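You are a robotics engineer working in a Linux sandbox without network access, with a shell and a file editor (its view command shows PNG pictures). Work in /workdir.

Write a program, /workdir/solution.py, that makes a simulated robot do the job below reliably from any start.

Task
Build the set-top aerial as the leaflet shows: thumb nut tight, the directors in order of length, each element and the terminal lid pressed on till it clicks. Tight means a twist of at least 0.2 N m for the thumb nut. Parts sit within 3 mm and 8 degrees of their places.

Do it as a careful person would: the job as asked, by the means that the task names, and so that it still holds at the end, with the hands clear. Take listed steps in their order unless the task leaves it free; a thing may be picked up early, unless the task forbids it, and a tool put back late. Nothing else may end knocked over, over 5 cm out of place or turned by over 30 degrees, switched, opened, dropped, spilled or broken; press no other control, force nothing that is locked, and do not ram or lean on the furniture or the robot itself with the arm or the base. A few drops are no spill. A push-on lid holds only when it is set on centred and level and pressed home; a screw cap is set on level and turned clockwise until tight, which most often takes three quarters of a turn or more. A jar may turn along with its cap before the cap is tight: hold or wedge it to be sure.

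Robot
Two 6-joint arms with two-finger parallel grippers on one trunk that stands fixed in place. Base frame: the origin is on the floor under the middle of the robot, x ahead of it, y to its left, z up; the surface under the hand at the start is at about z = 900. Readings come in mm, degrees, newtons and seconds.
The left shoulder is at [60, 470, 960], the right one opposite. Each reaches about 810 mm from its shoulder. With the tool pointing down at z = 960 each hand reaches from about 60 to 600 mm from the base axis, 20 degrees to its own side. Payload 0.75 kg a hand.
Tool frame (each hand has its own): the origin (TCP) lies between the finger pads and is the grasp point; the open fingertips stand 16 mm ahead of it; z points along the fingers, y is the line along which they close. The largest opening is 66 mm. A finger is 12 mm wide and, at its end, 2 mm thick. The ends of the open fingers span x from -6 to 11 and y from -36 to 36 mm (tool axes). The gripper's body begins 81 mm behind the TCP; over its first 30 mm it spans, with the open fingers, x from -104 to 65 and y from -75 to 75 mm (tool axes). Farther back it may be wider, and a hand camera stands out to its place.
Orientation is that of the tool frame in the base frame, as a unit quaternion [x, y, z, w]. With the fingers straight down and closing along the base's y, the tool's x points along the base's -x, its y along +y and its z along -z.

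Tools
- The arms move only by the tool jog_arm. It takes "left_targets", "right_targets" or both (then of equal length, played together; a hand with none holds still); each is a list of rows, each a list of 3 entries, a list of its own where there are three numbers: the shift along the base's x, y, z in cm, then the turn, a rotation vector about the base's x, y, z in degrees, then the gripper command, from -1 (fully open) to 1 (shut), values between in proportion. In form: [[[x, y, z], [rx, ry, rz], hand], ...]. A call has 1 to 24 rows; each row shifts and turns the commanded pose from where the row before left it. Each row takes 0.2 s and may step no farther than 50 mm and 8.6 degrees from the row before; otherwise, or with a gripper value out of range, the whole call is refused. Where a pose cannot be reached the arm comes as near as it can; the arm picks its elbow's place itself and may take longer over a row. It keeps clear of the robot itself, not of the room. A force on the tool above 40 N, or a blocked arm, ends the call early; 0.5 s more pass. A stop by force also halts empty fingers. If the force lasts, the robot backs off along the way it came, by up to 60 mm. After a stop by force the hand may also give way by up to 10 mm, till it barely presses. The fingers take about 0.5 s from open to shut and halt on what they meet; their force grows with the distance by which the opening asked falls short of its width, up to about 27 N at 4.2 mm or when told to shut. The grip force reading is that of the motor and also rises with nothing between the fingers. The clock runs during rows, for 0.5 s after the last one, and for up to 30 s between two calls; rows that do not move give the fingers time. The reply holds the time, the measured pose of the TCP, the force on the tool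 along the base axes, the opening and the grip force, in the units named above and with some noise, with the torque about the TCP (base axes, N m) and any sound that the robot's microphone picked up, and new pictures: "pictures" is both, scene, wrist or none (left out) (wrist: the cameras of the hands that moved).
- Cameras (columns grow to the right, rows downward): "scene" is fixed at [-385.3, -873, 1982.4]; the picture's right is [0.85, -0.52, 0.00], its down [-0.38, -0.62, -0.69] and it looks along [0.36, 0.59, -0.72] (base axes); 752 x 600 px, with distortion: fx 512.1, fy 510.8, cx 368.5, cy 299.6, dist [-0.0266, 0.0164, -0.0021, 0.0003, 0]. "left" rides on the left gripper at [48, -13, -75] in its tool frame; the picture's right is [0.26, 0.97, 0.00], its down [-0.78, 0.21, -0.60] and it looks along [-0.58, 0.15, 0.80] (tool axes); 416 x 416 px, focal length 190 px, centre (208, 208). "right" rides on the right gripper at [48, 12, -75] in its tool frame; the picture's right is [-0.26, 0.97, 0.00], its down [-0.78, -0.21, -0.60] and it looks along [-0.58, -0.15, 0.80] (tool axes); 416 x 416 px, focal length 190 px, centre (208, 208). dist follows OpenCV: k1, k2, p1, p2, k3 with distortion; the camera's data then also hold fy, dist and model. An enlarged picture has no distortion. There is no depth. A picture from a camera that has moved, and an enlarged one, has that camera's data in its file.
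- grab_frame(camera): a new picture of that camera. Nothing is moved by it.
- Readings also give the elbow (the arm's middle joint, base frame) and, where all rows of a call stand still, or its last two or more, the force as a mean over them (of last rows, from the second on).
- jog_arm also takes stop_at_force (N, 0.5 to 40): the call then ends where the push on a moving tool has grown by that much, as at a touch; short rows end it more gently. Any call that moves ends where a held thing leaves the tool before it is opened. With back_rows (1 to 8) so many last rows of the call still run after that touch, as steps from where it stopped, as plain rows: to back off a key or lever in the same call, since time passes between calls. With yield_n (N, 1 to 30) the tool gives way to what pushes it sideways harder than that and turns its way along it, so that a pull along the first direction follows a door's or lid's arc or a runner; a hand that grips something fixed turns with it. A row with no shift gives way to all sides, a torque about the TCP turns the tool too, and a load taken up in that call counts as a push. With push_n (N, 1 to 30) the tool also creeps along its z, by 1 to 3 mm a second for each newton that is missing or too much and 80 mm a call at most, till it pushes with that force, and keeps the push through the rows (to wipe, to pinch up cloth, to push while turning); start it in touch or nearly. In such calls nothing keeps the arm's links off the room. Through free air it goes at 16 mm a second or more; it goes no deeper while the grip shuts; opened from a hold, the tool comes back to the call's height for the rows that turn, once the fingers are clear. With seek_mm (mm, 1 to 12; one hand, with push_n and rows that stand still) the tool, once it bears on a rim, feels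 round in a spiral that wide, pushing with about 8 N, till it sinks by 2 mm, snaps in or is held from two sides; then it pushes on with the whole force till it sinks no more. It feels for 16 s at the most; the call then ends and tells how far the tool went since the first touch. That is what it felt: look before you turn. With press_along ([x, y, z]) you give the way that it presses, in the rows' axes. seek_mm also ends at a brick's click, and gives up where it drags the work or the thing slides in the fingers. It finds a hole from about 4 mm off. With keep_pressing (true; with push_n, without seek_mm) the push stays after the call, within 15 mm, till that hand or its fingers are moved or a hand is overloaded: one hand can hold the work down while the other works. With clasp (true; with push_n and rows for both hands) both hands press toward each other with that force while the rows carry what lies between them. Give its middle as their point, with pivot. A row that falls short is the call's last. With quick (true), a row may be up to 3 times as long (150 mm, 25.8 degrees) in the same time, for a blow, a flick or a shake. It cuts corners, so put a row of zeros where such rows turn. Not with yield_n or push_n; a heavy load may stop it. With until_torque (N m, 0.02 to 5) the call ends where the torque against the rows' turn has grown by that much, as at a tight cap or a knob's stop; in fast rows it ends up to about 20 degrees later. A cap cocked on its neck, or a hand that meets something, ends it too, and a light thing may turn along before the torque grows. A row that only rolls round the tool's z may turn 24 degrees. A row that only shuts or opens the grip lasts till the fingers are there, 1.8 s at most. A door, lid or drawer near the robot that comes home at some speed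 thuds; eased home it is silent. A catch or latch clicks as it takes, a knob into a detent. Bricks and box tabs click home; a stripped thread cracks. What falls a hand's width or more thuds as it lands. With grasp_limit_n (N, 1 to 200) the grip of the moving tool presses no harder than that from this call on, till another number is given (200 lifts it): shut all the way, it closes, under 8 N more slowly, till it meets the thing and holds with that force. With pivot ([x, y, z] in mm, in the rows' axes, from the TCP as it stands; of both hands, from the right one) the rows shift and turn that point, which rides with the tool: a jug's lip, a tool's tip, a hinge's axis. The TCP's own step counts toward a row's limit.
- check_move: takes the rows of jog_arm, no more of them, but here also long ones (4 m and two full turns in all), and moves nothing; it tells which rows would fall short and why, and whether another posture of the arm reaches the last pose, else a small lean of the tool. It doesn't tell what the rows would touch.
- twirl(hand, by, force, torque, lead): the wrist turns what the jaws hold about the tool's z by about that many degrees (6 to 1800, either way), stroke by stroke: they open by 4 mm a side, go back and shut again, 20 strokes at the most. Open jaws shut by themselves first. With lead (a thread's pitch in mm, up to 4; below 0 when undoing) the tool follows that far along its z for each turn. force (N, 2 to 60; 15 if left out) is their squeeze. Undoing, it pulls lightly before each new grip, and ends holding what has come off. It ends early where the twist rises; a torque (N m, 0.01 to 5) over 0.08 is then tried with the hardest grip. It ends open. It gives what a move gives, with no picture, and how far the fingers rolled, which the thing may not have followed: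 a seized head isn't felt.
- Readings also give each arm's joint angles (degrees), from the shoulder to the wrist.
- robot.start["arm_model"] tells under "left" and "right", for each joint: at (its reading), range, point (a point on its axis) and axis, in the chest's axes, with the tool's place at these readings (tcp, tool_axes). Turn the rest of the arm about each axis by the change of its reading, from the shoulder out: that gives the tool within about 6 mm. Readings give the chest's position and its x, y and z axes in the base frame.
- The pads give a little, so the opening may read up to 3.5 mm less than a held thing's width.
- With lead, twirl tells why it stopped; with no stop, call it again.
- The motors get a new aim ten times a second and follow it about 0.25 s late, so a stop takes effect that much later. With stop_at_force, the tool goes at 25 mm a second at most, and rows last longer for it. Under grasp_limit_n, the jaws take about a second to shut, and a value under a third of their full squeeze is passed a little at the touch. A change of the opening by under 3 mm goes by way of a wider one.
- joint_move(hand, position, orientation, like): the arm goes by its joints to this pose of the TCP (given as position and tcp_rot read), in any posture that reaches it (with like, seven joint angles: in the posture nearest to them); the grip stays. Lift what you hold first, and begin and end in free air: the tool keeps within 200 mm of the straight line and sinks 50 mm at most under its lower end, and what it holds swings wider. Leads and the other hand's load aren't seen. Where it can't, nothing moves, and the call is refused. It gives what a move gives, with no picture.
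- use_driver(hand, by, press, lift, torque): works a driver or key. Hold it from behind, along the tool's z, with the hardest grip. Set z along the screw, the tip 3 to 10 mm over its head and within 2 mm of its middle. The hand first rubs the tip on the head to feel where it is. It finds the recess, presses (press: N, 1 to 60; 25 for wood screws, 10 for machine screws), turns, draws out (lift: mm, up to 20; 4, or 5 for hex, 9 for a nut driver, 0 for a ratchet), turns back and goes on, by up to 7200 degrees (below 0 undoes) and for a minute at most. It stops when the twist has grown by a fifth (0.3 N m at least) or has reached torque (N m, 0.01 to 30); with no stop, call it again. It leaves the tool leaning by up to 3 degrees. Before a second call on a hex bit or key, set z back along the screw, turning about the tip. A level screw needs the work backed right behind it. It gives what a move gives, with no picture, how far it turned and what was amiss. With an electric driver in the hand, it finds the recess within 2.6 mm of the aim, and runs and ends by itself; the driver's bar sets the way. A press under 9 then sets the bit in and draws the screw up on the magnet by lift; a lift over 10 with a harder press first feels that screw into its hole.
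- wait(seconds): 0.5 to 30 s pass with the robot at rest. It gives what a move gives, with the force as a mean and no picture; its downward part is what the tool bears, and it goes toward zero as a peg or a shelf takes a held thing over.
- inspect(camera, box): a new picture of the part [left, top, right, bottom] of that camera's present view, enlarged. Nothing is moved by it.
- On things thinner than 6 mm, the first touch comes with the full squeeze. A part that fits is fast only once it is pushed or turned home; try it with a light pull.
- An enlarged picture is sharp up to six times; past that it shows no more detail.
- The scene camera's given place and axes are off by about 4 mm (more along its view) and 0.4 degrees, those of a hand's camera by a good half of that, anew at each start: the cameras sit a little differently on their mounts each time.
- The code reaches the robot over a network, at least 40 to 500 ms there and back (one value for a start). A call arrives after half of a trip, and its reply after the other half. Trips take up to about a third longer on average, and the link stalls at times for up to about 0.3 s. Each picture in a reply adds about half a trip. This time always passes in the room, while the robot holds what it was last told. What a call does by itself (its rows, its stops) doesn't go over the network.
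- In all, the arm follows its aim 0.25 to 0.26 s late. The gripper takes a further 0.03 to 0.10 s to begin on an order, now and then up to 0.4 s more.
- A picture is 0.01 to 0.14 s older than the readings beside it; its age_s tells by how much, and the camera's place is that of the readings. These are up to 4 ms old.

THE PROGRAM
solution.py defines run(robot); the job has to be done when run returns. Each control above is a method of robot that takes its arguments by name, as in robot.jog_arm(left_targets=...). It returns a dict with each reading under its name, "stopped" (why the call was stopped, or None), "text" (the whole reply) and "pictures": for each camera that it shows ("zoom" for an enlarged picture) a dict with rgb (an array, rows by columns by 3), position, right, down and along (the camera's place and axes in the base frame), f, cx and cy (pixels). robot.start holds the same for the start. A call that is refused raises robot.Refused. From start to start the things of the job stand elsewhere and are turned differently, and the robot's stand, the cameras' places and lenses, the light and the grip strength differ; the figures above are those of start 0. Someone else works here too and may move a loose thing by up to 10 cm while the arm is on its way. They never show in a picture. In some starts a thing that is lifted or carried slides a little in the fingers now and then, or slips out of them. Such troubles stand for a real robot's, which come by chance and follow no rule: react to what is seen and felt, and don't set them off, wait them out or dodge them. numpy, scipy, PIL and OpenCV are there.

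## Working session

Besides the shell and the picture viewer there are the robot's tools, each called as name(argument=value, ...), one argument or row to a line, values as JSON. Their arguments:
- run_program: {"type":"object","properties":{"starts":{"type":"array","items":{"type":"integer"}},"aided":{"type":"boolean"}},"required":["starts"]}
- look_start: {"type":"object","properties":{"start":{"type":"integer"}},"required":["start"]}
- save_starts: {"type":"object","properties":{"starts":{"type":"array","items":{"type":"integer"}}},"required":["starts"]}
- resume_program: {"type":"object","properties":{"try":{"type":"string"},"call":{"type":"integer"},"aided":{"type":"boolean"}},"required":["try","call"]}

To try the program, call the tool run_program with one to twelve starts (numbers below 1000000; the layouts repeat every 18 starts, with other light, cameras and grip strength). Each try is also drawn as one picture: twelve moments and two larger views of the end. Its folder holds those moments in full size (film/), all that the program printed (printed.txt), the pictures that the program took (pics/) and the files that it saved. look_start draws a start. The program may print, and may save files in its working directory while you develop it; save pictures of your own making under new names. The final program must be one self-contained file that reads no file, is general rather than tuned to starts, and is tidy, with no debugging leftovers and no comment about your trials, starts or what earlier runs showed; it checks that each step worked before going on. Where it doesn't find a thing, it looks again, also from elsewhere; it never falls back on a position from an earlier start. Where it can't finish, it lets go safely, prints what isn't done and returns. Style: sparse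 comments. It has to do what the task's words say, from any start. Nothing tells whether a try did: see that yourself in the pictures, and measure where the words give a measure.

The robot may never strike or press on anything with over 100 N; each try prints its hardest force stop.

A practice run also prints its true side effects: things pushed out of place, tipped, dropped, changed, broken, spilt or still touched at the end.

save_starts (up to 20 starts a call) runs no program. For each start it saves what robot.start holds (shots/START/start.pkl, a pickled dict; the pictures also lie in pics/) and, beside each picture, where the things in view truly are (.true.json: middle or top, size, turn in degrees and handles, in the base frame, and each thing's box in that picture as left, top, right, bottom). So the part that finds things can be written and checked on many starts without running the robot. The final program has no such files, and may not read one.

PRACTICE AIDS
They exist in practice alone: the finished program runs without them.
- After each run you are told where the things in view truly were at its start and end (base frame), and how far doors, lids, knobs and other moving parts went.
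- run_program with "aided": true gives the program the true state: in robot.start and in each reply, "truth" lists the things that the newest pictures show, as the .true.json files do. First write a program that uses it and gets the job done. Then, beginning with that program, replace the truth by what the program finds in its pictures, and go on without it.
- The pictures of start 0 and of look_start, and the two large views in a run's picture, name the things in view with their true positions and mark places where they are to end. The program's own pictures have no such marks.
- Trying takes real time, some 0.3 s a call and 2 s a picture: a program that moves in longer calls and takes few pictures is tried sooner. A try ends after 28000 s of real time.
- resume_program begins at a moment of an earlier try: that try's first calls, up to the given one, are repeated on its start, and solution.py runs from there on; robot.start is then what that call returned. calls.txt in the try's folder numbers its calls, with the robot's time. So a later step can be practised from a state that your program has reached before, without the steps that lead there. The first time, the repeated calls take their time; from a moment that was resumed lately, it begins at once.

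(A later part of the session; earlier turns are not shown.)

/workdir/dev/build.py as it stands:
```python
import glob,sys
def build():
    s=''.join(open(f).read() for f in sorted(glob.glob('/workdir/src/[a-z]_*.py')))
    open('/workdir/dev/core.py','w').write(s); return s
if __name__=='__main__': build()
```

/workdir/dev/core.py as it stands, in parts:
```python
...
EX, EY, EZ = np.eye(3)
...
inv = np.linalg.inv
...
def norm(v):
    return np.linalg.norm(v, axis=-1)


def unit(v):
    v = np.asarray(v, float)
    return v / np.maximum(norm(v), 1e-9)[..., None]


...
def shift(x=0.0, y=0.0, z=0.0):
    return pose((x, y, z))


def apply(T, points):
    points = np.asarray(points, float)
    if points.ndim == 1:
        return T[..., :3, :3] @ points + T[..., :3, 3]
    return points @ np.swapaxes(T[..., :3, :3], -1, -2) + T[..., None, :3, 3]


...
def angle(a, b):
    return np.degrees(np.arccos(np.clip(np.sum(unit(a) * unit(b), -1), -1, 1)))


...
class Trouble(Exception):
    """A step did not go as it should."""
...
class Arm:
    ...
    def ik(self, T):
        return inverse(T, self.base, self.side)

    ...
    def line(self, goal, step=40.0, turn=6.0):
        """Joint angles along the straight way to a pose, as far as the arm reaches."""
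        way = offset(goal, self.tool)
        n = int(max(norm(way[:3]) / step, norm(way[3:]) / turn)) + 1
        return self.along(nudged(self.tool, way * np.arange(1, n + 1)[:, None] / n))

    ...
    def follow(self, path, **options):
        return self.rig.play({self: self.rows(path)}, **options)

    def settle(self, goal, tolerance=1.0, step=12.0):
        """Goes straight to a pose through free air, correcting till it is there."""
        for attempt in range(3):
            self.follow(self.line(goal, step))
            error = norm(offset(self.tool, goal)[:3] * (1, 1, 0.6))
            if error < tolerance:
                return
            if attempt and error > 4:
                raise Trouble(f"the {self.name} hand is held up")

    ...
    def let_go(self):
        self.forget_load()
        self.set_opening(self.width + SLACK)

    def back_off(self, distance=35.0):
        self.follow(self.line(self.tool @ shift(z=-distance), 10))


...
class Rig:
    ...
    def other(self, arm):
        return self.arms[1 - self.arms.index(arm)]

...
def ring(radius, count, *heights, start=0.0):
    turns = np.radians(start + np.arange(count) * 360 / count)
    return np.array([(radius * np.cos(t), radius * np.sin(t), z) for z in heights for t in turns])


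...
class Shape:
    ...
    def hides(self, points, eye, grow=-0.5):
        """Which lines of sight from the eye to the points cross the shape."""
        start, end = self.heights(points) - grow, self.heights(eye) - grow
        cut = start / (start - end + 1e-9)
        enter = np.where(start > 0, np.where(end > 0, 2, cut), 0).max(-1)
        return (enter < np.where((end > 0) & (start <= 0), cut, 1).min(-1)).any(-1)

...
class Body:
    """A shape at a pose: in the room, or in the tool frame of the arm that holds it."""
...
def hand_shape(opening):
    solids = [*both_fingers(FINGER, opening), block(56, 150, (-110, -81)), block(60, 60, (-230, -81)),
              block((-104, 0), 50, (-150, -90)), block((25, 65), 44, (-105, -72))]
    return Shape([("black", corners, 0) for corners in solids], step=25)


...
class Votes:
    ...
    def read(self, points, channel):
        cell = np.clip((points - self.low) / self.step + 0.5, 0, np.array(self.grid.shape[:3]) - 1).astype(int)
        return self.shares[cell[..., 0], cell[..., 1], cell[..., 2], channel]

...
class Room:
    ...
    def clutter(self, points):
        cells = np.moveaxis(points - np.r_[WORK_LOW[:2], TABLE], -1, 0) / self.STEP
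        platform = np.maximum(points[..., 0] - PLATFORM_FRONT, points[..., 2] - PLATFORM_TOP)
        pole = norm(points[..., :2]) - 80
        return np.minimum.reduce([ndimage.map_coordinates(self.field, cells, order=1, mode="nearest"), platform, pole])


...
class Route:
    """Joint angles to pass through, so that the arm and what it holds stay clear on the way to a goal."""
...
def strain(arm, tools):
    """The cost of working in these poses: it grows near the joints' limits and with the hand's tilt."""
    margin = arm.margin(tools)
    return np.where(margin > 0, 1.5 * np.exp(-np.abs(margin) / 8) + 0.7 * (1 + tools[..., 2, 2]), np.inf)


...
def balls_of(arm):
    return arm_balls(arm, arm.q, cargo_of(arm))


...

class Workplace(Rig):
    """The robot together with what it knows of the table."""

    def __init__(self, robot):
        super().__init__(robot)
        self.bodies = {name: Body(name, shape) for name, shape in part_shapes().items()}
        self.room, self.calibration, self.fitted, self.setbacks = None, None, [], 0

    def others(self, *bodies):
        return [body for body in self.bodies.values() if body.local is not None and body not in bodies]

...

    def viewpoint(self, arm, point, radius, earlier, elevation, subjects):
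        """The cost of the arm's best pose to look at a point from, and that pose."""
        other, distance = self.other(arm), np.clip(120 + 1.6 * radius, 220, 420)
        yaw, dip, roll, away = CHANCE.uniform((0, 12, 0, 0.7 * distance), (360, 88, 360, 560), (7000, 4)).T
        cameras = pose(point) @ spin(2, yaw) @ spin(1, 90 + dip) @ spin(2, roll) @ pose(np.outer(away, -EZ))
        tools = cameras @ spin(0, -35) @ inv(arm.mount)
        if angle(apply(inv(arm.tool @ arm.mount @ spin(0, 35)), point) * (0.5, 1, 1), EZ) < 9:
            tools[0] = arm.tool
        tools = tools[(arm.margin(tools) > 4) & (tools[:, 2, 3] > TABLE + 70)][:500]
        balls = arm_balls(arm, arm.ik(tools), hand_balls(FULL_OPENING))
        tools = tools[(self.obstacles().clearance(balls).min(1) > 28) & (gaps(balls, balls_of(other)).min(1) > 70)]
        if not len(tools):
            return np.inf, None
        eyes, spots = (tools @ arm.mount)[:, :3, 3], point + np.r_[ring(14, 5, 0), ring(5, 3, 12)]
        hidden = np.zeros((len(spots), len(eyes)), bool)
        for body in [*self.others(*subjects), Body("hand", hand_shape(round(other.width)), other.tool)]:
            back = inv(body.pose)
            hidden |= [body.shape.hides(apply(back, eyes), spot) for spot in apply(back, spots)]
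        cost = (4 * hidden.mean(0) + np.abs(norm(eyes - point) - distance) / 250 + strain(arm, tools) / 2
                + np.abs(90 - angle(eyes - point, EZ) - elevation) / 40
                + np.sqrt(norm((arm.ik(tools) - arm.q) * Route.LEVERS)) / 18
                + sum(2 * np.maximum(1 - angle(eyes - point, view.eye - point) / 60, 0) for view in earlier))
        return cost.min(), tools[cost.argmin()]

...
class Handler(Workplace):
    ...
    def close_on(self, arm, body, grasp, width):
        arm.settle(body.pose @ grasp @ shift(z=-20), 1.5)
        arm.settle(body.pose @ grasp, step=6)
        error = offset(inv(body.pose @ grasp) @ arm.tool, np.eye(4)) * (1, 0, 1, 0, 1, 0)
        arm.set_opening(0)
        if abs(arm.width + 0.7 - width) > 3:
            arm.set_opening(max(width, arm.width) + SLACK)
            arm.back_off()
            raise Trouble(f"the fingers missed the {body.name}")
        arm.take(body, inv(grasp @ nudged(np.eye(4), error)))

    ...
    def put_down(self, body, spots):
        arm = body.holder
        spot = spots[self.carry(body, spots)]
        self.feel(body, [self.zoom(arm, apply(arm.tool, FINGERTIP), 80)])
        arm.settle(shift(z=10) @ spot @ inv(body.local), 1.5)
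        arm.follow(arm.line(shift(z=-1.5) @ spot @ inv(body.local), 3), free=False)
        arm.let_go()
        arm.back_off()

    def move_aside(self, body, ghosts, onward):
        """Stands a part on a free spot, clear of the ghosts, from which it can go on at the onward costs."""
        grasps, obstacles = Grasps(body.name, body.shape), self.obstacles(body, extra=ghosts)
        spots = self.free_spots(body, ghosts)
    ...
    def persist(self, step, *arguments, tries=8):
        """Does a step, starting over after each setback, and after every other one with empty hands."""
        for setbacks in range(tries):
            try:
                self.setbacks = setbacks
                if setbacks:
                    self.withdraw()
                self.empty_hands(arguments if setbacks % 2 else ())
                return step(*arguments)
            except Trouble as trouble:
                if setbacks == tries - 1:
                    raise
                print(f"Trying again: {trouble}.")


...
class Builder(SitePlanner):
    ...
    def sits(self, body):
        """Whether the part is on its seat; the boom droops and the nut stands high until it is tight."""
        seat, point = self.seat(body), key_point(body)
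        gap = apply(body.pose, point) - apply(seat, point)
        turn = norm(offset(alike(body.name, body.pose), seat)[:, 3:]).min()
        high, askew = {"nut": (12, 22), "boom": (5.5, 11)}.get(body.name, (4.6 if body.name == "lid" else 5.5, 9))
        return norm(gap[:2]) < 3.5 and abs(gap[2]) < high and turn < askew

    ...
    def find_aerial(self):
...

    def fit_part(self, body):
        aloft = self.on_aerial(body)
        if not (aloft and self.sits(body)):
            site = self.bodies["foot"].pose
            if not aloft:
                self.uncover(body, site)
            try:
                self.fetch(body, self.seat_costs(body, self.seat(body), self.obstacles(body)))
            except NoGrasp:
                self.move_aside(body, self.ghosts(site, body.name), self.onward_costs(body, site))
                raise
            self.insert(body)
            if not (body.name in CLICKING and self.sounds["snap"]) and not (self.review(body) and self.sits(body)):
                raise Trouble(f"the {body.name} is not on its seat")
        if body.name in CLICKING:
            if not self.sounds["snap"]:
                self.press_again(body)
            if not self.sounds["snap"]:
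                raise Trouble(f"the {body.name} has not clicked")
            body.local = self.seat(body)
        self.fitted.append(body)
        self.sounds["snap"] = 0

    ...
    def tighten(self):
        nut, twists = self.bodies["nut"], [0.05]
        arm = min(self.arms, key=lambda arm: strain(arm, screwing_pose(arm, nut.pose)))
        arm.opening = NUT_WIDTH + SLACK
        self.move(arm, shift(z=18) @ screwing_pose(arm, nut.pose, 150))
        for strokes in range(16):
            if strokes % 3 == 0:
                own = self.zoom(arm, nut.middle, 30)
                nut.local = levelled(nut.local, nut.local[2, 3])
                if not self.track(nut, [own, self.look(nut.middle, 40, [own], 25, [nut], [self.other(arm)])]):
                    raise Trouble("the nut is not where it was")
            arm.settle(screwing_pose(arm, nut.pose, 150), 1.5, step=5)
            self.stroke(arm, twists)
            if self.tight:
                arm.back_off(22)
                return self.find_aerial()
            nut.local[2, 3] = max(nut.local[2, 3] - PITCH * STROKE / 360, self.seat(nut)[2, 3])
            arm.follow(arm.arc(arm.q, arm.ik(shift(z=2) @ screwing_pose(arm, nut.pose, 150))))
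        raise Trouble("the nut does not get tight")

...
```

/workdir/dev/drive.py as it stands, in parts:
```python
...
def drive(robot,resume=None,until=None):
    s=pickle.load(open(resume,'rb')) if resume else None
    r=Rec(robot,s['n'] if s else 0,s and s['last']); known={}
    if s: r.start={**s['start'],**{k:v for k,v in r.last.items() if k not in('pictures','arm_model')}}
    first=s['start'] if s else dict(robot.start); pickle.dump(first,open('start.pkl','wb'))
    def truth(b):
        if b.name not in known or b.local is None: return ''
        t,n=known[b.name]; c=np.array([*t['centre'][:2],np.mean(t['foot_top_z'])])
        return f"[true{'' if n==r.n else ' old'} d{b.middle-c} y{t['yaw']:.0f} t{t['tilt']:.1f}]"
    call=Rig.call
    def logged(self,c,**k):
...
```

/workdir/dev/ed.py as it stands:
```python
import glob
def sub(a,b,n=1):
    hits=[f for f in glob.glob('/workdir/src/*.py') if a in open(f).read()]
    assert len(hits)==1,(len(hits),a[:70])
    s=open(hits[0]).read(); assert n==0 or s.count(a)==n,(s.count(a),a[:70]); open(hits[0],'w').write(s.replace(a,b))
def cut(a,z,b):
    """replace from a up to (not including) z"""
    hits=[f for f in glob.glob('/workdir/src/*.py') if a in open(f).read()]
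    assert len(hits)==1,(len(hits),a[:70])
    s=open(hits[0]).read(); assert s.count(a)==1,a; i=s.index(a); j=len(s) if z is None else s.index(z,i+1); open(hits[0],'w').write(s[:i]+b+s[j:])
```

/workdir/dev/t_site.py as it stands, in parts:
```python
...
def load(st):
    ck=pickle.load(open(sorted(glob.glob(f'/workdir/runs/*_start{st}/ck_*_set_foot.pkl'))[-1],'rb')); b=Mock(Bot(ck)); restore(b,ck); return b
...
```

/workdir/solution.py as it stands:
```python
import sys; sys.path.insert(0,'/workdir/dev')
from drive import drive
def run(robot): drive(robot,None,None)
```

```bash
cd /workdir; cat dev/lg; cat dev/ov; cat dev/cl.py | head -30; dev/ov 026_start12 026_start0 026_start7 026_start17 026_start4; dev/lg 026_start12 414 700 | cut -c1-170 | head -90
```

```text
#!/bin/sh
# lg run [from] [to] [all]
R=$(ls -d /workdir/runs/$1* | tail -1)
awk -v a=${2:-0} -v b=${3:-99999} -v all=${4:-0} '/^#/{n=substr($1,2)+0} n>=a&&n<=b{ if($0~/^#/){ if(all&&$2!~/grab|insp/ || $0~/heard|the /) print } else if($0!~/^< *rest|^> *(examine|carry|persist|line_up|lower|press |close_on|review)|^< *(carry|meeting|locate|persist|fetch|grip|move_aside|clear|set_foot|line_up)/) print n,$0}' $R/log.txt | sed 's/jog_ //; s/  */ /g; s/true //; s/<([0-9, ]*)>//g' | cut -c1-170
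#!/bin/sh
# overview
for r in "$@"; do R=$(ls -d /workdir/runs/$r | tail -1); echo "-- $r"; awk '/^#/{n=substr($1,2)+0; if($0~/pop/)printf "[pop %d] ",n; if($0~/thud/)printf "[thud %d] ",n} /^== /{sub("fit_part_","",$2); printf "| %s@%d ",$2,n} /^> *line_up/{printf "."} /^> *hand_over/{printf "H"} /^> *move_aside/{printf "A"} /^> *press_again/{printf "P"} /^> *find_aerial/{printf "F"} /^PRINT/{sub("PRINT ","");sub("Trying again: ","");gsub("the ",""); if($0!=l)printf " <%d %s> ",n,$0; else printf "+"; l=$0} END{print n}' $R/log.txt; done
import pickle,sys,glob,numpy as np
np.set_printoptions(precision=1,suppress=True,linewidth=200)
def calls(run):
    f=open(sorted(glob.glob(f'/workdir/runs/{run}*'))[0]+'/calls.pkl','rb'); T={}
    try:
        while 1: n,name,k,r=pickle.load(f); T[n]=name,k,r
    except EOFError: return T
if __name__=='__main__':
  T=calls(sys.argv[1])
  for n in range(int(sys.argv[2]),int(sys.argv[3])+1):
    name,k,r=T[n]
    for h in('left','right'):
        if h+'_targets' in k:
            R=k[h+'_targets']; print(n,h[0],len(R),10*np.sum([x[0] for x in R],0),np.sum([x[1] for x in R],0),np.array(r[h+'_position']),np.delete(r[h+'_joint angles'],2),np.array(r[h+'_contact_force']),r[h+'_width'],r.get('heard') or '',(r['stopped'] or '')[:70],[l[:80] for l in r['text'].split('\n') if 'short' in l or 'reach' in l] or '')
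-- 026_start12
| set_foot@56 A| mast@104 .| boom@143 H.| nut@199 . <243 nut does not line up with its seat.> H <259 fingers missed nut.> .| tighten@307 F| reflector@414 .| dipole@467 .| lid@499 .| red@541 H. <584 red slipped out of fingers.>  <672 red is nowhere to be seen.> ++803
-- 026_start0
| set_foot@57 A| mast@102 .| boom@156 A <160 no grasp serves for boom.> HH.| nut@229 . <275 nut does not line up with its seat.> H <280 left arm does not reach.> . <326 nut does not line up with its seat.> H <333 left arm does not reach.> . <387 nut does not line up with its seat.> HH.| tighten@452 F| reflector@581 .| dipole@612  <624 dipole slipped out of fingers.>  <626 no free way for right arm.> +++++ <638 Stopped: no free way for right arm. Not done: dipole, lid, red, orange, yellow, green, blue, purple, white.>  <640 no free way for right arm.> +++647
-- 026_start7
| set_foot@52 AA <83 left hand is held up.> AA| mast@152 .| boom@195 ....F <307 boom is not on its seat.> ...| nut@378 .| tighten@427  <451 right hand is held up.> F| reflector@541 . <588 reflector does not line up with its seat.> H <595 left arm does not reach.> . <635 reflector slipped out of fingers.>  <716 reflector is nowhere to be seen.> 716
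-- 026_start17
| set_foot@52 AA| mast@118 .| boom@158 .| nut@197 .| tighten@249  <295 fingers have no hold on nut.>  <300 nut is not where it was.> +++++ <318 Stopped: nut is not where it was. Not done: reflector, dipole, lid, red, orange, yellow, green, blue, purple, white, tightening nut.> 321
-- 026_start4
| set_foot@53 AA| mast@138 . <180 mast does not line up with its seat.> H <186 left arm does not reach.> . <237 mast does not line up with its seat.> H <242 left arm does not reach.> .| boom@302 ..| nut@380  <387 nut is not where it was.> . <446 nut does not line up with its seat.> .+H <511 left arm does not reach.>  <534 nut slipped out of fingers.> H. <610 nut does not line up with its seat.> ..| tighten@667 F760
414 < track boom [v412 v414] -> True (405.5 -81.3 1007.8 y89 t0.9) s0.55 [d[-0.5 -6.2 0.8] y90 t1.0] 
414 < review boom -> True 
414 < find_aerial -> 2s
414 < tighten -> 4s
414 == fit_part_reflector call 414 time 851 real 1035 cpu 125
414 > locate reflector
418 < examine reflector [] -> True (450.4 -456.1 924.2 y-91 t0.4) s0.72 [d[-4.7 -5.9 0.2] y-90 t0.0] 
418 > fetch reflector 
418 > grip right reflector (0.0 1.6 47.4 y-90 t170.0) 11.80
426 > insert reflector
430 < feel reflector [v428 v430] -> (439.7 -289.6 1074.5 y2 t70.4) s0.20 [d[ 3.9 -6. 3.7] y-90 t1.0] 
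430 < track boom [v428 v430] -> True (406.1 -82.3 1007.3 y89 t1.0) s0.56 [d[ 0.1 -7.2 0.3] y90 t1.0] 
430 < watch reflector 1 -> False (439.7 -289.8 1074.3 y2 t70.5) s0.20 [d[ 3.9 -6.1 3.5] y-90 t1.0] 
435 < feel reflector [v434 v435] -> (406.8 -293.5 1059.7 y134 t11.3) s0.18 [d[ -3.1 -15.7 4.1] y-180 t69.0] 
435 < track boom [v434 v435] -> True (407.3 -82.7 1008.9 y87 t0.4) s0.50 [d[-0.7 -4.7 0.9] y87 t0.0] 
435 < watch reflector 1 -> False (406.8 -293.5 1059.6 y134 t11.2) s0.17 [d[ -3.1 -15.6 4.1] y-180 t69.0] 
439 < feel reflector [v438 v439] -> (408.7 -286.0 1045.3 y110 t30.8) s0.22 [d[-4.6 -8.7 -1.4] y133 t31.0] 
439 < track boom [v438 v439] -> True (405.0 -86.3 1007.9 y83 t0.8) s0.59 [d[-0.1 -6.3 -0.1] y84 t0.0] 
439 < watch reflector 1 -> False (408.8 -285.7 1045.5 y110 t30.7) s0.24 [d[-4.6 -8.4 -1.3] y133 t31.0] 
445 < feel reflector [v444 v445] -> (379.6 -294.9 1047.7 y95 t2.6) s0.43 [d[-3.2 -8.2 -0.8] y106 t3.0] 
445 < track boom [v444 v445] -> True (403.6 -84.8 1007.0 y85 t1.1) s0.60 [d[-0.3 -6.6 -0. ] y86 t1.0] 
445 < watch reflector 1 -> True (379.3 -294.6 1047.8 y95 t2.8) s0.44 [d[-3.5 -8.1 -0.8] y106 t3.0] 
451 < feel reflector [v447 v448 v451] -> (387.4 -291.5 1041.6 y94 t1.3) s0.48 [d[-2.7 -5.8 0.1] y96 t2.0] 
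451 < track boom [v447 v448 v451] -> True (403.6 -84.7 1006.7 y85 t1.3) s0.62 [d[-0.5 -6.6 -0.3] y86 t1.0] 
451 < watch reflector 2 -> True (387.3 -291.6 1041.6 y95 t1.7) s0.52 [d[-3. -5.8 0. ] y96 t2.0] 
458 < feel reflector [v453 v454 v458] -> (386.6 -292.8 1042.0 y86 t1.8) s0.60 [d[-3.2 -6.2 0. ] y86 t2.0] 
458 < track boom [v453 v454 v458] -> True (403.2 -84.6 1006.9 y85 t1.2) s0.71 [d[-0.8 -6.5 -0.1] y86 t1.0] 
458 < watch reflector 2 -> True (386.4 -292.7 1042.2 y86 t1.9) s0.59 [d[-3.4 -6.1 0.2] y86 t2.0] 
461 < lower reflector (379.9 -292.5 1070.4 y-5 t160.4) -> True (385.2 -293.6 1026.1 y85 t1.4) s0.59 [d[-2.8 -5.8 0.1] y86 t2.0] 
#463 R [381.4 -291.9 1060.7] F[2.0 -1.5 9.3] w10.8/33.2 ['heard: snap']
465 < press reflector 10 -> True (385.7 -297.8 1018.8 y85 t2.0) s0.59 [d[-3. -5.9 0.3] y85 t2.0] 
467 < insert reflector -> (385.7 -297.8 1018.8 y85 t2.0) s0.59 [d[-1. -6.9 -1.2] y85 t1.0] 9s
467 == fit_part_dipole call 467 time 952 real 1164 cpu 135
467 > locate dipole
470 < examine dipole [] -> True (451.4 -396.7 923.1 y-90 t0.5) s0.60 [d[-3.6 -6.7 -0.9] y-90 t0.0] 
470 > fetch dipole 
470 > grip right dipole (0.0 4.7 22.3 y-90 t170.0) 32
479 > insert dipole
486 < feel dipole [v484 v486] -> (390.3 -232.1 1048.0 y85 t1.2) s0.46 [d[-1.7 -6. -0. ] y86 t1.0] 
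486 < track boom [v484 v486] -> True (402.2 -88.0 1009.0 y85 t1.5) s0.57 [d[-0.9 -6.2 -0.1] y86 t1.0] 
486 < watch dipole 1 -> True (390.3 -232.1 1048.0 y85 t0.9) s0.50 [d[-1.7 -6. 0. ] y86 t1.0] 
491 < feel dipole [v488 v489 v491] -> (388.9 -236.3 1035.9 y85 t0.7) s0.37 [d[-2.1 -6.3 -0.1] y86 t1.0] 
491 < track boom [v488 v489 v491] -> True (402.2 -88.1 1008.9 y85 t1.4) s0.48 [d[-0.9 -6.2 -0.1] y86 t1.0] 
491 < watch dipole 2 -> True (389.0 -236.2 1035.9 y85 t0.6) s0.36 [d[-2.1 -6.3 -0.1] y86 t1.0] 3s
494 < lower dipole (383.4 -236.8 1040.8 y-5 t168.7) -> True (389.6 -235.8 1022.0 y85 t1.4) s0.36 [d[-2.5 -5.9 -0. ] y86 t2.0] 
#495 R [382.9 -229.5 1039.0] F[0.7 1.2 3.1] w31.2/32.9 ['heard: snap']
497 < press dipole 10 -> True (389.4 -236.3 1019.8 y85 t1.6) s0.36 [d[-1.6 -5.5 -0.2] y85 t2.0] 
499 < insert dipole -> (389.4 -236.3 1019.8 y85 t1.6) s0.36 [d[-2.6 -6.5 -1.2] y86 t1.0] 6s
499 == fit_part_lid call 499 time 1017 real 1245 cpu 142
499 > locate lid
505 < examine lid [] -> True (359.9 -521.7 905.0 y-28 t0.3) s0.64 [d[-5.1 -6.7 -1. ] y152 t0.0] 
505 > fetch lid 
505 > grip right lid (0.0 1.1 18.9 y90 t160.0) 33.80
515 > insert lid
519 < feel lid [v518 v519] -> (388.2 -236.1 1064.7 y85 t1.2) s0.46 [d[-1.8 -6.1 -0.3] y-95 t1.0] 
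519 < track dipole [v518 v519] -> True (389.4 -235.8 1021.2 y85 t0.9) s0.48 [d[-2.6 -5.9 0.2] y86 t1.0] 
519 < watch lid 1 -> True (388.4 -236.1 1064.7 y85 t1.2) s0.42 [d[-1.6 -6.2 -0.3] y-95 t1.0] 
530 < feel lid [v521 v525 v530] -> (389.1 -236.1 1052.1 y85 t0.9) s0.43 [d[-1.9 -6.1 -0.4] y-94 t1.0] 
530 < track dipole [v521 v525 v530] -> True (390.0 -235.6 1020.9 y85 t1.4) s0.59 [d[-2. -5.8 -0.1] y86 t1.0] 
530 < watch lid 2 -> True (389.0 -236.1 1052.2 y85 t0.8) s0.42 [d[-2. -6.1 -0.3] y-94 t1.0] 2s
535 < lower lid (389.5 -236.6 1062.4 y175 t160.1) -> True (390.8 -236.0 1043.9 y85 t1.6) s0.42 [d[-2.2 -6.1 -0.6] y-94 t2.0] 
#537 R [388.3 -231.9 1058.6] F[4.8 2.4 12.4] w32.7/33.1 ['heard: snap']
539 < press lid 10 -> True (390.8 -238.2 1041.3 y85 t2.7) s0.42 [d[-2.2 -6.3 -0.2] y-94 t2.0] 
541 < insert lid -> (390.8 -238.2 1041.3 y85 t2.7) s0.42 [d[-1.2 -8.3 -1.7] y-94 t1.0] 4s
541 == fit_part_red call 541 time 1108 real 1339 cpu 147
541 > locate red
546 < examine red [] -> True (481.6 325.6 924.3 y87 t0.2) s0.71 [d[ 4.6 -6.4 0.3] y-93 t0.0] 
546 > fetch red 
546 > grip left red (-7.7 43.7 14.7 y64 t125.4) 5
553 > hand_over red 
558 < feel red [v556 v558] -> (350.7 110.5 1019.8 y-70 t29.8) s0.64 [d[ 1.1 -4.6 -0.5] y110 t30.0] 
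562 < feel red [v561 v562] -> (351.2 107.6 1019.1 y-70 t30.2) s0.72 [d[ 1.6 -7.5 -1.7] y110 t30.0] 
569 < hand_over red  -> 15 4s
569 > insert red
573 < feel red [v571 v573] -> (397.7 -180.4 1048.6 y-5 t2.0) s0.28 [d[ 0.6 -6.5 0.6] y86 t2.0] 
573 < track boom [v571 v573] -> True (402.1 -87.6 1009.0 y85 t1.1) s0.55 [d[-0.9 -5.7 0. ] y86 t1.0] 
573 < watch red 1 -> True (397.7 -180.5 1048.6 y-5 t2.1) s0.28 [d[ 0.6 -6.5 0.6] y86 t2.0] 
580 < feel red [v578 v580] -> (396.5 -178.6 1054.8 y-5 t90.3) s0.23 [d[-1.7 -4.1 2.7] y176 t1.0] 
580 < track boom [v578 v580] -> True (402.7 -88.4 1009.1 y85 t1.8) s0.45 [d[-0.4 -6.6 -0.4] y86 t2.0] 
580 < watch red 1 -> False (396.6 -178.6 1054.8 y-5 t90.4) s0.22 [d[-1.6 -4.1 2.8] y176 t1.0] 
584 ! carry red  :: the red slipped out of the fingers
584 ! line_up red 0 :: the red slipped out of the fingers
584 ! insert red :: the red slipped out of the fingers
584 PRINT Trying again: the red slipped out of the fingers.
584 > withdraw 
591 < track boom [v588 v591] -> True (403.6 -87.5 1009.5 y85 t1.5) s0.50 [d[-0.4 -5.7 0.5] y86 t1.0] 
591 < track red [v588 v591] -> False (392.3 -177.4 1043.1 y85 t1.8) s0.22 [d[-27.8 17.6 20.6] y-127 t35.0] 
591 < review red -> False 
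591 > locate red
594 < examine red [] -> False (392.3 -177.4 1043.1 y85 t1.8) s0.22 [d[-27.8 17.6 20.6] y-127 t35.0] 2s
```

```bash
cd /workdir; cat src/d_shape.py | sed -n 25,101p; sed -n '/def learn/,$p' src/g_calib.py
```

```text
def thinned(points, step):
    return points[np.unique(np.floor(points / step), axis=0, return_index=True)[1]]


class Shape:
    """Convex solids (paint, corners, edge rounding), rods (paint, end, end, radius) and level rims of holes."""

    def __init__(self, solids, rods=(), rims=(), step=2.5):
        self.step, self.planes, self.corners, edges, skin = step, [], [], [], []
        for paint, corners, rounding in solids:
            hull = self.add_solid(paint, corners, skin)
            normals, creases = hull.equations[:, :3], {}
            for face, neighbours in enumerate(hull.neighbors):
                for other in neighbours[normals[neighbours] @ normals[face] < 0.995]:
                    creases[tuple(np.intersect1d(hull.simplices[face], hull.simplices[other]))] = normals[[face, other]]
            for (i, j), (m, n) in sorted(creases.items()):
                inset = rounding * (m + n) / (1 + m @ n)
                edges += [(p - inset, unit(corners[j] - corners[i]), m, n, rounding, PAINTS[paint])
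                          for p in between(corners[i], corners[j], step)]
        for paint, a, b, radius in rods:
            a, b = np.array(a, float), np.array(b, float)
            section = ring(radius, 8, 0) @ swing(EZ, b - a).T
            self.add_solid(paint, np.r_[a + section, b + section], skin)
            edges += [(p, unit(b - a), 0 * a, 0 * a, radius, PAINTS[paint]) for p in between(a, b, 1.5 * step)]
        for rim in rims:
            edges += [(p, unit(b - a), EZ, EZ, 0, PAINTS[solids[0][0]])
                      for a, b in zip(rim, np.roll(rim, 1, 0)) for p in between(a, b, 2)]
        self.planes, self.corners = np.array(self.planes), np.concatenate(self.corners)
        edges = [np.array(column, float) for column in zip(*edges)]
        self.edges = self.uncovered(edges, edges[4])
        self.skin, self.normals, self.paints = self.uncovered([np.concatenate(column) for column in zip(*skin)])
        self.low, self.high = self.corners.min(0), self.corners.max(0)
        self.cloud = thinned(np.r_[self.corners, self.edges[0], self.skin], step + 1)
        self.balls = np.pad(thinned(np.r_[self.corners, self.edges[0]], 9), ((0, 0), (0, 1)), constant_values=0.5)

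    def add_solid(self, paint, corners, skin):
        hull, chance = ConvexHull(corners), np.random.default_rng(0)
        self.planes.append(np.resize(np.unique(hull.equations.round(5) + 0, axis=0), (26, 4)))
        self.corners.append(corners)
        triangles = corners[hull.simplices]
        areas = np.cumsum(norm(np.cross(triangles[:, 1] - triangles[:, 0], triangles[:, 2] - triangles[:, 0]))) / 2
        faces = np.searchsorted(areas, np.arange(0, areas[-1], 1.5 * self.step ** 2))
        points = np.einsum("nk,nki->ni", chance.dirichlet((1, 1, 1), len(faces)), triangles[faces])
        skin.append((points + 0.1 * hull.equations[faces, :3], hull.equations[faces, :3], [PAINTS[paint]] * len(faces)))
        return hull

    def uncovered(self, columns, depth=0):
        free = self.distance(columns[0]) > -0.05 - depth
        return [column[free] for column in columns]

    def heights(self, points):
        flat = self.planes.reshape(-1, 4)
        return (points @ flat[:, :3].T + flat[:, 3]).reshape(points.shape[:-1] + self.planes.shape[:2])

    def distance(self, points):
        return self.heights(points).max(-1).min(-1)

    def hides(self, points, eye, grow=-0.5):
        """Which lines of sight from the eye to the points cross the shape."""
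        start, end = self.heights(points) - grow, self.heights(eye) - grow
        cut = start / (start - end + 1e-9)
        enter = np.where(start > 0, np.where(end > 0, 2, cut), 0).max(-1)
        return (enter < np.where((end > 0) & (start <= 0), cut, 1).min(-1)).any(-1)

    def outline(self, eye):
        """Edge points as seen from the eye(s), their directions, and their kinds, which are also their weights."""
        points, along, m, n, radius, _ = self.edges
        sight = unit(eye[..., None, :] - points)
        a, b, bend = np.sum(m * sight, -1), np.sum(n * sight, -1), np.sum(m * n, -1)
        across = unit(np.cross(along, sight))
        outward = np.where(np.sum(across * (m + n), -1) < 0, -1, 1)[..., None]
        kind = np.select([norm(m) + 0 * a == 0, a * b <= 0, np.minimum(a, b) < 0.2, bend > 0.999, bend < 0.75],
                         [ROD, CONTOUR, 0, RIM, CREASE])
        bulge = np.select([kind[..., None] == ROD, kind[..., None] == CONTOUR], [sight, across * outward], unit(m + n))
        return points + radius[:, None] * bulge, along * outward, kind
    def learn(self, body):
        """Every good sighting of a part in several views improves the calibration a little."""
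        if body.support > 0.4 and len(body.traces) > 1:
            self.certainty = self.adjust([body], [trace.view for trace in body.traces])
            self.expected = self.errors
```

```bash
cd /workdir/dev && python - <<'E'
from ed import *
sub('''    def viewpoint(self, arm, point, radius, earlier, elevation, subjects):''','''    def viewpoint(self, arm, point, radius, earlier, elevation, subjects):''')
cut('''        eyes, spots = (tools @ arm.mount)[:, :3, 3], point''','''        return cost.min(), tools[cost.argmin()]''','''        eyes, hand = (tools @ arm.mount)[:, :3, 3], Body("hand", hand_shape(round(other.width)), other.tool)
        hidden = hidden_share(eyes, point + np.r_[ring(14, 5, 0), ring(5, 3, 12)], [*self.others(*subjects), hand])
        hidden += sum(hidden_share(eyes, spots_on(body, point, radius), [*self.others(body), hand]) ** 2 for body in subjects)
        cost = (3.5 * hidden + np.abs(norm(eyes - point) - distance) / 250 + strain(arm, tools) / 2
                + np.abs(90 - angle(eyes - point, EZ) - elevation) / 40
                + np.sqrt(norm((arm.ik(tools) - arm.q) * Route.LEVERS)) / 18
                + sum(5 * (1 - norm(np.cross(unit(eyes - point), unit(view.eye - point)))) ** 1.5 for view in earlier))
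''')
sub('''class Workplace(Rig):''','''def spots_on(body, point, radius):
    """A few points of a body, most of them near a given point."""
    cloud = apply(body.pose, body.shape.cloud)
    distances = norm(cloud - point)
    return cloud[np.argsort(distances)[(np.linspace(0, 0.9, 9) ** 2 * np.sum(distances < radius)).astype(int)]]


def hidden_share(eyes, spots, bodies):
    hidden = np.zeros((len(spots), len(eyes)), bool)
    for body in bodies:
        if apply(body.pose, body.shape.corners)[:, 2].max() > spots[:, 2].min():
            back = inv(body.pose)
            hidden |= [body.shape.hides(apply(back, eyes), spot) for spot in apply(back, spots)]
    return hidden.mean(0)


class Workplace(Rig):''')
sub('''            if attempt and error > 4:''','''            if attempt and error > 7:''')
sub('''shift(z=-20), 1.5)''','''shift(z=-20), 2.5)''')
sub('''norm(gap[:2]) < 3.5 and''','''norm(gap[:2]) < 6.5 and''')
sub('''    def fit_part(self, body):
        aloft''','''    def fit_part(self, body):
        if self.setbacks:
            self.find_aerial()
        aloft''')
sub('''        nut, twists = self.bodies["nut"], [0.05]
''','''        nut, twists = self.bodies["nut"], [0.05]
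        if self.setbacks:
            self.find_aerial()
''')
sub('''                arm.let_go()
                arm.back_off()

    def persist''','''                arm.let_go()
                arm.back_off()
            if self.room.clutter(balls_of(arm)[:, :3]).min() < 20:
                arm.follow(arm.line(shift(z=40) @ arm.tool, 10))

    def persist''')
sub('''            except Trouble as trouble:
                if setbacks == tries - 1:
                    raise
''','''            except (Trouble, ValueError, IndexError) as trouble:
                if setbacks == tries - 1:
                    raise Trouble(trouble) from trouble
''')
E
cd /workdir; python dev/build.py; sed -n '/def viewpoint/,/def look/p' dev/core.py | tail -16; cat dev/use
```

```text
            tools[0] = arm.tool
        tools = tools[(arm.margin(tools) > 4) & (tools[:, 2, 3] > TABLE + 70)][:500]
        balls = arm_balls(arm, arm.ik(tools), hand_balls(FULL_OPENING))
        tools = tools[(self.obstacles().clearance(balls).min(1) > 28) & (gaps(balls, balls_of(other)).min(1) > 70)]
        if not len(tools):
            return np.inf, None
        eyes, hand = (tools @ arm.mount)[:, :3, 3], Body("hand", hand_shape(round(other.width)), other.tool)
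        hidden = hidden_share(eyes, point + np.r_[ring(14, 5, 0), ring(5, 3, 12)], [*self.others(*subjects), hand])
        hidden += sum(hidden_share(eyes, spots_on(body, point, radius), [*self.others(body), hand]) ** 2 for body in subjects)
        cost = (3.5 * hidden + np.abs(norm(eyes - point) - distance) / 250 + strain(arm, tools) / 2
                + np.abs(90 - angle(eyes - point, EZ) - elevation) / 40
                + np.sqrt(norm((arm.ik(tools) - arm.q) * Route.LEVERS)) / 18
                + sum(5 * (1 - norm(np.cross(unit(eyes - point), unit(view.eye - point)))) ** 1.5 for view in earlier))
        return cost.min(), tools[cost.argmin()]

    def look(self, point, radius, earlier=(), elevation=55, subjects=(), arms=None):
#!/bin/sh
# use [checkpoint|-] [until]
cd /workdir; python dev/build.py
R=None; [ -n "$1" ] && [ "$1" != - ] && R="'$(realpath $1)'"
U=None; [ -n "$2" ] && U="'$2'"
cat > solution.py <<X
import sys; sys.path.insert(0,'/workdir/dev')
from drive import drive
def run(robot): drive(robot,$R,$U)
X
```

```bash
cd /workdir; python - <<'E'
s=open('dev/drive.py').read()
s=s.replace("""    s=pickle.load(open(resume,'rb')) if resume else None
""","""    if resume and ' ' in resume:
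        resume=min(resume.split(),key=lambda f:sum(norm(np.subtract(pickle.load(open(f,'rb'))['last'][k],robot.start[k])) for k in('left_position','right_position')))
    s=pickle.load(open(resume,'rb')) if resume else None
""")
open('dev/drive.py','w').write(s)
E
sed -i 's|R="'"'"'$(realpath $1)'"'"'"|R="'"'"'$(echo $(realpath $1))'"'"'"|' dev/use; dev/use runs/026_start12/ck_541_fit_part_red.pkl; cat solution.py
```

```text
import sys; sys.path.insert(0,'/workdir/dev')
from drive import drive
def run(robot): drive(robot,'/workdir/runs/026_start12/ck_541_fit_part_red.pkl',None)
```

resume_program(
  try="026_start12",
  call=541,
  aided=true,
)

```text
start 12: the program ran to its end; ended at 1916 s after 377 calls; force stops 0; side effects: none; picture: runs/027_start12/film.png
truly, at the start (base frame, mm): aerial foot middle [518.0, -104.0, 923.0], turned 118.0 degrees; mast middle [497.0, -310.0, 971.0], turned -93.0 degrees; boom middle [328.0, 32.0, 907.0], turned -92.0 degrees; thumb nut middle [450.0, -310.0, 915.0], turned -90.0 degrees; reflector middle [455.0, -450.0, 954.0], turned -90.0 degrees; dipole middle [455.0, -390.0, 930.0], turned -90.0 degrees; director middle [477.0, 332.0, 926.0], turned -93.0 degrees; director middle [416.0, 486.0, 911.0], turned -109.0 degrees; director middle [473.0, 260.0, 926.0], turned -93.0 degrees; director middle [405.0, 162.0, 912.0], turned -155.0 degrees; director middle [281.0, 179.0, 911.0], turned -170.0 degrees; director middle [481.0, 404.0, 926.0], turned -93.0 degrees; director middle [533.0, 158.0, 911.0], turned 90.0 degrees; terminal lid middle [357.0, -283.0, 916.0], turned 152.0 degrees; director board middle [477.0, 332.0, 912.0], turned -93.0 degrees; fittings board middle [455.0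, -370.0, 915.0], turned -90.0 degrees
truly, at the end (base frame, mm): aerial foot middle [399.0, -130.0, 923.0], turned 87.0 degrees; mast middle [399.0, -130.0, 975.0], turned -93.0 degrees; boom middle [401.0, -81.0, 1015.0], turned 87.0 degrees; thumb nut middle [399.0, -130.0, 1030.0], turned -149.0 degrees; reflector middle [389.0, -290.0, 1054.0], turned 86.0 degrees; dipole middle [393.0, -228.0, 1030.0], turned 87.0 degrees; director middle [396.0, -173.0, 1026.0], turned 87.0 degrees; director middle [401.0, -89.0, 1026.0], turned -94.0 degrees; director middle [404.0, -45.0, 1025.0], turned -93.0 degrees; director middle [406.0, -1.0, 1025.0], turned -93.0 degrees; director middle [409.0, 43.0, 1025.0], turned -95.0 degrees; director middle [411.0, 87.0, 1025.0], turned 88.0 degrees; director middle [414.0, 130.0, 1025.0], turned 86.0 degrees; terminal lid middle [393.0, -228.0, 1047.0], turned -93.0 degrees; lid middle [490.0, -605.0, 1110.0], turned -90.0 degrees; fittings board middle [454.0, -370.0, 915.0], turned -90.0 degrees
1 prints: The aerial is built.
calls 918 real 976 cpu 58 mem 334
```

View /workdir/runs/027_start12/film.png

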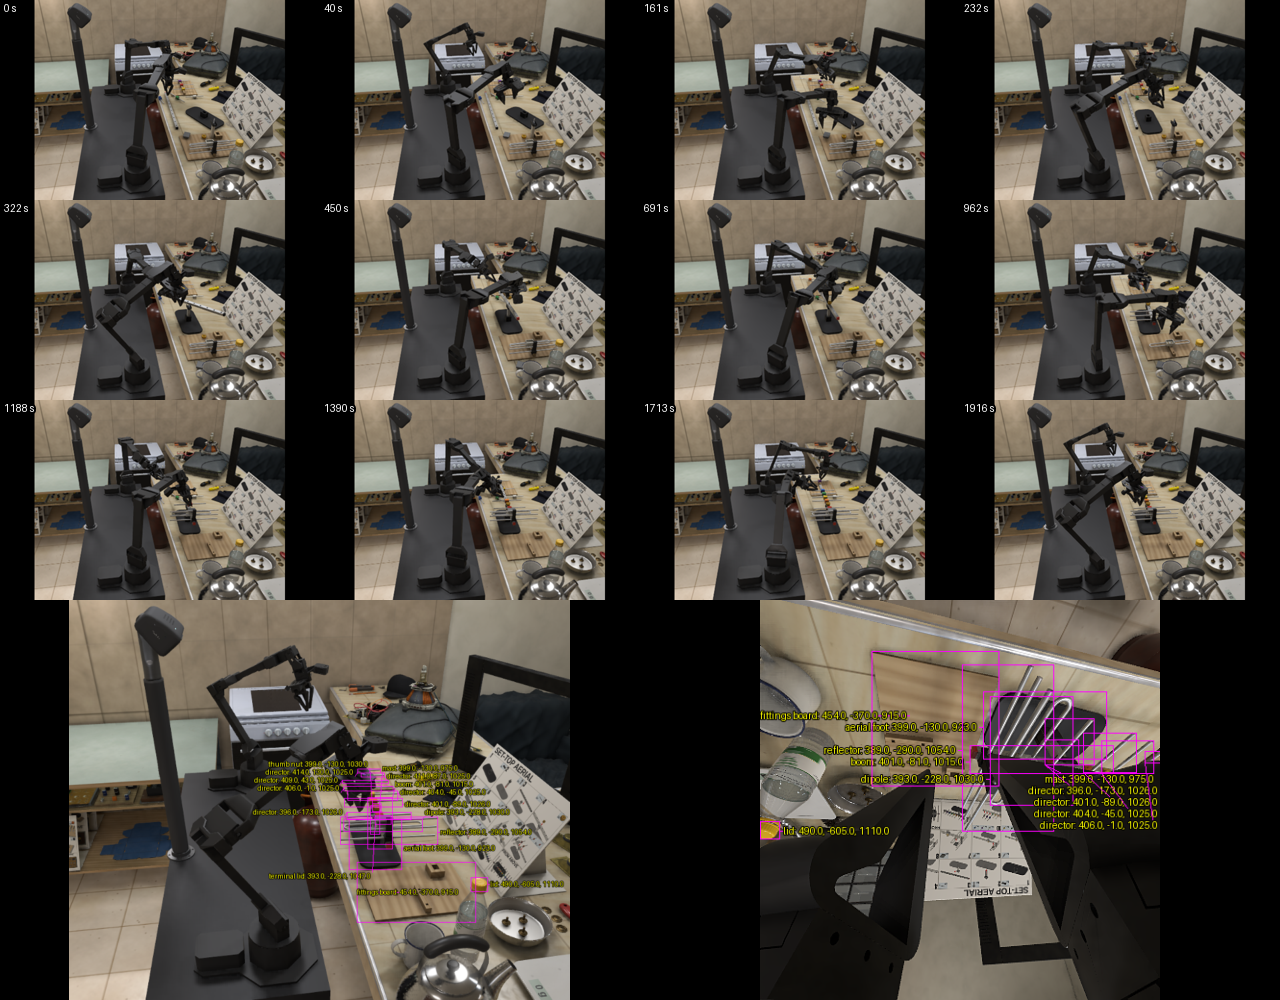

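```bash
cd /workdir; dev/ov 027_start12; dev/lg 027_start12 | grep -E "watch .* 2|lower|press|heard|insert .*->|==" | cut -c1-150; ls runs/027_start12 runs/027_start12/film
```

```text
-- 027_start12
| <lambda>@0 | red@0 H.[pop 583] P| orange@602 H.| yellow@658 .| green@697 .P| blue@771 H.| purple@818 .P| white@881 . <915 The aerial is built.> 918
 == <lambda> call 541 time 1108 real 0 cpu 1
 == fit_part_red call 541 time 1108 real 0 cpu 1
579 < watch red 2 -> True (393.6 -179.8 1037.4 y85 t1.4) s0.51 [d[-1.4 -5.9 0.4] y85 t2.0] 
#582 R [385.6 -174.6 1036.4] F[1.4 2.7 3.9] w16.4/33.1 ['heard: snap']
582 < lower red (387.7 -180.6 1038.1 y-6 t160.0) -> True (394.2 -179.9 1022.7 y86 t1.7) s0.51 [d[-0.9 -6. 0.2] y86 t2.0] 
#583 R [385.5 -174.8 1035.9] F[2.0 1.5 3.6] w16.4/32.9 ['heard: pop']
584 < press red 10 -> True (393.9 -179.9 1022.3 y85 t1.7) s0.51 [d[-1.1 -6. 0.3] y86 t2.0] 
586 < insert red -> (393.9 -179.9 1022.3 y85 t1.7) s0.51 [d[-1.1 -7. -0.2] y86 t1.0] 3s
590 > press_again red
#598 R [388.6 -171.5 1042.0] F[-3.8 -3.9 0.0] w16.9/33.4 ['heard: snap']
600 < press red 15 -> True (393.7 -178.7 1022.6 y85 t2.1) s0.57 [d[-1.3 -5.8 0.1] y86 t1.0] 
602 == fit_part_orange call 602 time 1232 real 143 cpu 10
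648 < watch orange 2 -> True (402.1 -94.1 1040.3 y85 t1.1) s0.51 [d[-0.9 -6.1 0.3] y-94 t1.0] 
653 < lower orange (389.5 -95.9 1041.5 y-7 t138.9) -> True (401.2 -95.9 1025.6 y85 t1.7) s0.51 [d[-0.8 -6. 0.6] y-95 t2.0] 
#654 R [387.1 -92.9 1035.6] F[1.9 -0.9 9.7] w16.9/33.0 ['heard: snap']
656 < press orange 10 -> True (399.8 -95.5 1024.2 y86 t1.2) s0.51 [d[-1.2 -6.6 0.2] y-94 t2.0] 
658 < insert orange -> (399.8 -95.5 1024.2 y86 t1.2) s0.51 [d[-2.2 -5.6 0.2] y-95 t1.0] 2s
658 == fit_part_yellow call 658 time 1352 real 282 cpu 16
688 < watch yellow 2 -> True (404.3 -50.3 1035.5 y85 t1.3) s0.48 [d[-0.8 -4.4 0. ] y-94 t2.0] 
692 < lower yellow (393.3 -52.3 1037.0 y-8 t128.9) -> False (405.0 -52.4 1032.0 y85 t1.7) s0.48 [d[-0.1 -4.5 -0. ] y-94 t2.0] 
#693 L [394.5 -44.0 1039.3] F[-2.9 10.0 3.9] w16.6/33.4 ['heard: snap']
695 < press yellow 5 -> True (404.1 -48.8 1023.1 y87 t1.7) s0.48 [d[ 0.1 -4.8 0.1] y-93 t2.0] 
697 < insert yellow -> (404.1 -48.8 1023.1 y87 t1.7) s0.48 [d[-1.9 -2.8 -1.9] y-94 t1.0] 2s
697 == fit_part_green call 697 time 1434 real 374 cpu 21
727 < watch green 2 -> True (407.5 -6.0 1043.9 y85 t2.1) s0.54 [d[ 0.4 -5.1 -0.1] y-95 t2.0] 2s
735 < watch green 2 -> True (409.9 -9.7 1038.5 y86 t2.0) s0.53 [d[-0.2 -5.8 -0.5] y-94 t2.0] 
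738 < lower green (400.9 -7.2 1037.9 y-7 t139.2) -> True (409.1 -7.3 1027.0 y85 t1.1) s0.53 [d[ 0. -5.4 -0.5] y-95 t2.0] 
746 < press green 10 -> False (408.7 -2.2 1019.0 y86 t3.6) s0.53 [d[ 0.8 -5. -0.5] y-94 t3.0] 
754 < insert green -> (407.6 -2.4 1019.7 y85 t3.6) s0.54 [d[-1.4 -0.3 -7.8] y-94 t1.0] 7s
758 > press_again green
#767 R [389.4 -3.0 1036.3] F[1.3 -0.2 1.4] w16.9/33.2 ['heard: snap']
769 < press green 15 -> True (401.1 -7.6 1023.8 y87 t1.2) s0.68 [d[ 1.2 -5.6 -0.7] y-91 t1.0] 
771 == fit_part_blue call 771 time 1605 real 604 cpu 33
810 < watch blue 2 -> True (409.8 34.5 1042.0 y86 t1.7) s0.46 [d[ 0.9 -5.6 0.5] y-94 t2.0] 
813 < lower blue (397.8 35.8 1038.2 y-7 t117.9) -> True (407.7 36.7 1028.0 y87 t1.6) s0.46 [d[ 0.7 -6.3 0.5] y-94 t2.0] 
#814 R [393.0 40.1 1023.2] F[-0.6 -5.2 4.5] w16.9/32.9 ['heard: snap']
816 < press blue 10 -> True (403.5 38.8 1021.2 y87 t2.0) s0.46 [d[ 1.6 -6.3 0.2] y-93 t1.0] 
818 < insert blue -> (403.5 38.8 1021.2 y87 t2.0) s0.46 [d[-4.4 -2.3 -5.8] y-95 t1.0] 3s
818 == fit_part_purple call 818 time 1698 real 714 cpu 41
845 < watch purple 2 -> True (410.3 79.7 1044.4 y86 t0.4) s0.49 [d[ 1.2 -5.3 -0.6] y86 t2.0] 
849 < lower purple (407.1 78.2 1044.5 y-5 t168.4) -> False (412.9 78.7 1034.5 y86 t1.2) s0.49 [d[ 0.9 -5.3 -1. ] y87 t3.0] 
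853 < press purple 5 -> False (416.0 83.4 1018.1 y87 t1.7) s0.49 [d[ 1. -5.7 -0.9] y87 t3.0] 
862 < watch purple -> True (415.5 82.9 1019.2 y87 t2.5) s0.51 [d[ 1.5 -5.2 -0.8] y87 t3.0] 2s
864 < insert purple -> (415.5 82.9 1019.2 y87 t2.5) s0.51 [d[ 3.5 -4.2 -5.8] y86 t0.0] 5s
869 > press_again purple
#877 L [411.7 93.3 1031.9] F[3.2 -3.1 11.3] w16.6/32.6 ['heard: snap']
879 < press purple 15 -> True (415.8 84.6 1014.2 y86 t1.8) s0.62 [d[ 1.8 -6.3 0.2] y87 t1.0] 
881 == fit_part_white call 881 time 1842 real 895 cpu 52
906 < watch white 2 -> True (416.7 124.3 1041.2 y86 t1.0) s0.43 [d[ 2.7 -6.7 0.2] y87 t1.0] 2s
909 < lower white (416.4 124.1 1046.8 y176 t170.0) -> True (415.9 123.1 1024.0 y86 t0.6) s0.43 [d[ 1.9 -6.9 0. ] y86 t0.0] 
#911 L [422.3 136.1 1034.6] F[3.7 -2.2 8.9] w16.9/33.6 ['heard: snap']
913 < press white 10 -> True (420.6 127.3 1011.9 y85 t1.9) s0.43 [d[ 2.7 -6.6 -0.1] y85 t3.0] 
915 < insert white -> (420.6 127.3 1011.9 y85 t1.9) s0.43 [d[ 6.7 -2.6 -11.1] y86 t0.0] 3s
runs/027_start12:
calls.pkl
calls.txt
cases.pkl
ck_541_<lambda>.pkl
ck_541_fit_part_red.pkl
ck_602_fit_part_orange.pkl
ck_658_fit_part_yellow.pkl
ck_697_fit_part_green.pkl
ck_771_fit_part_blue.pkl
ck_818_fit_part_purple.pkl
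ck_881_fit_part_white.pkl
film
film.png
log.txt
pics
printed.txt
rec
solution.py
start.pkl

runs/027_start12/film:
00_0s.png
01_40s.png
02_161s.png
03_232s.png
04_322s.png
05_450s.png
06_691s.png
07_962s.png
08_1188s.png
09_1390s.png
10_1713s.png
11_1916s.png
```

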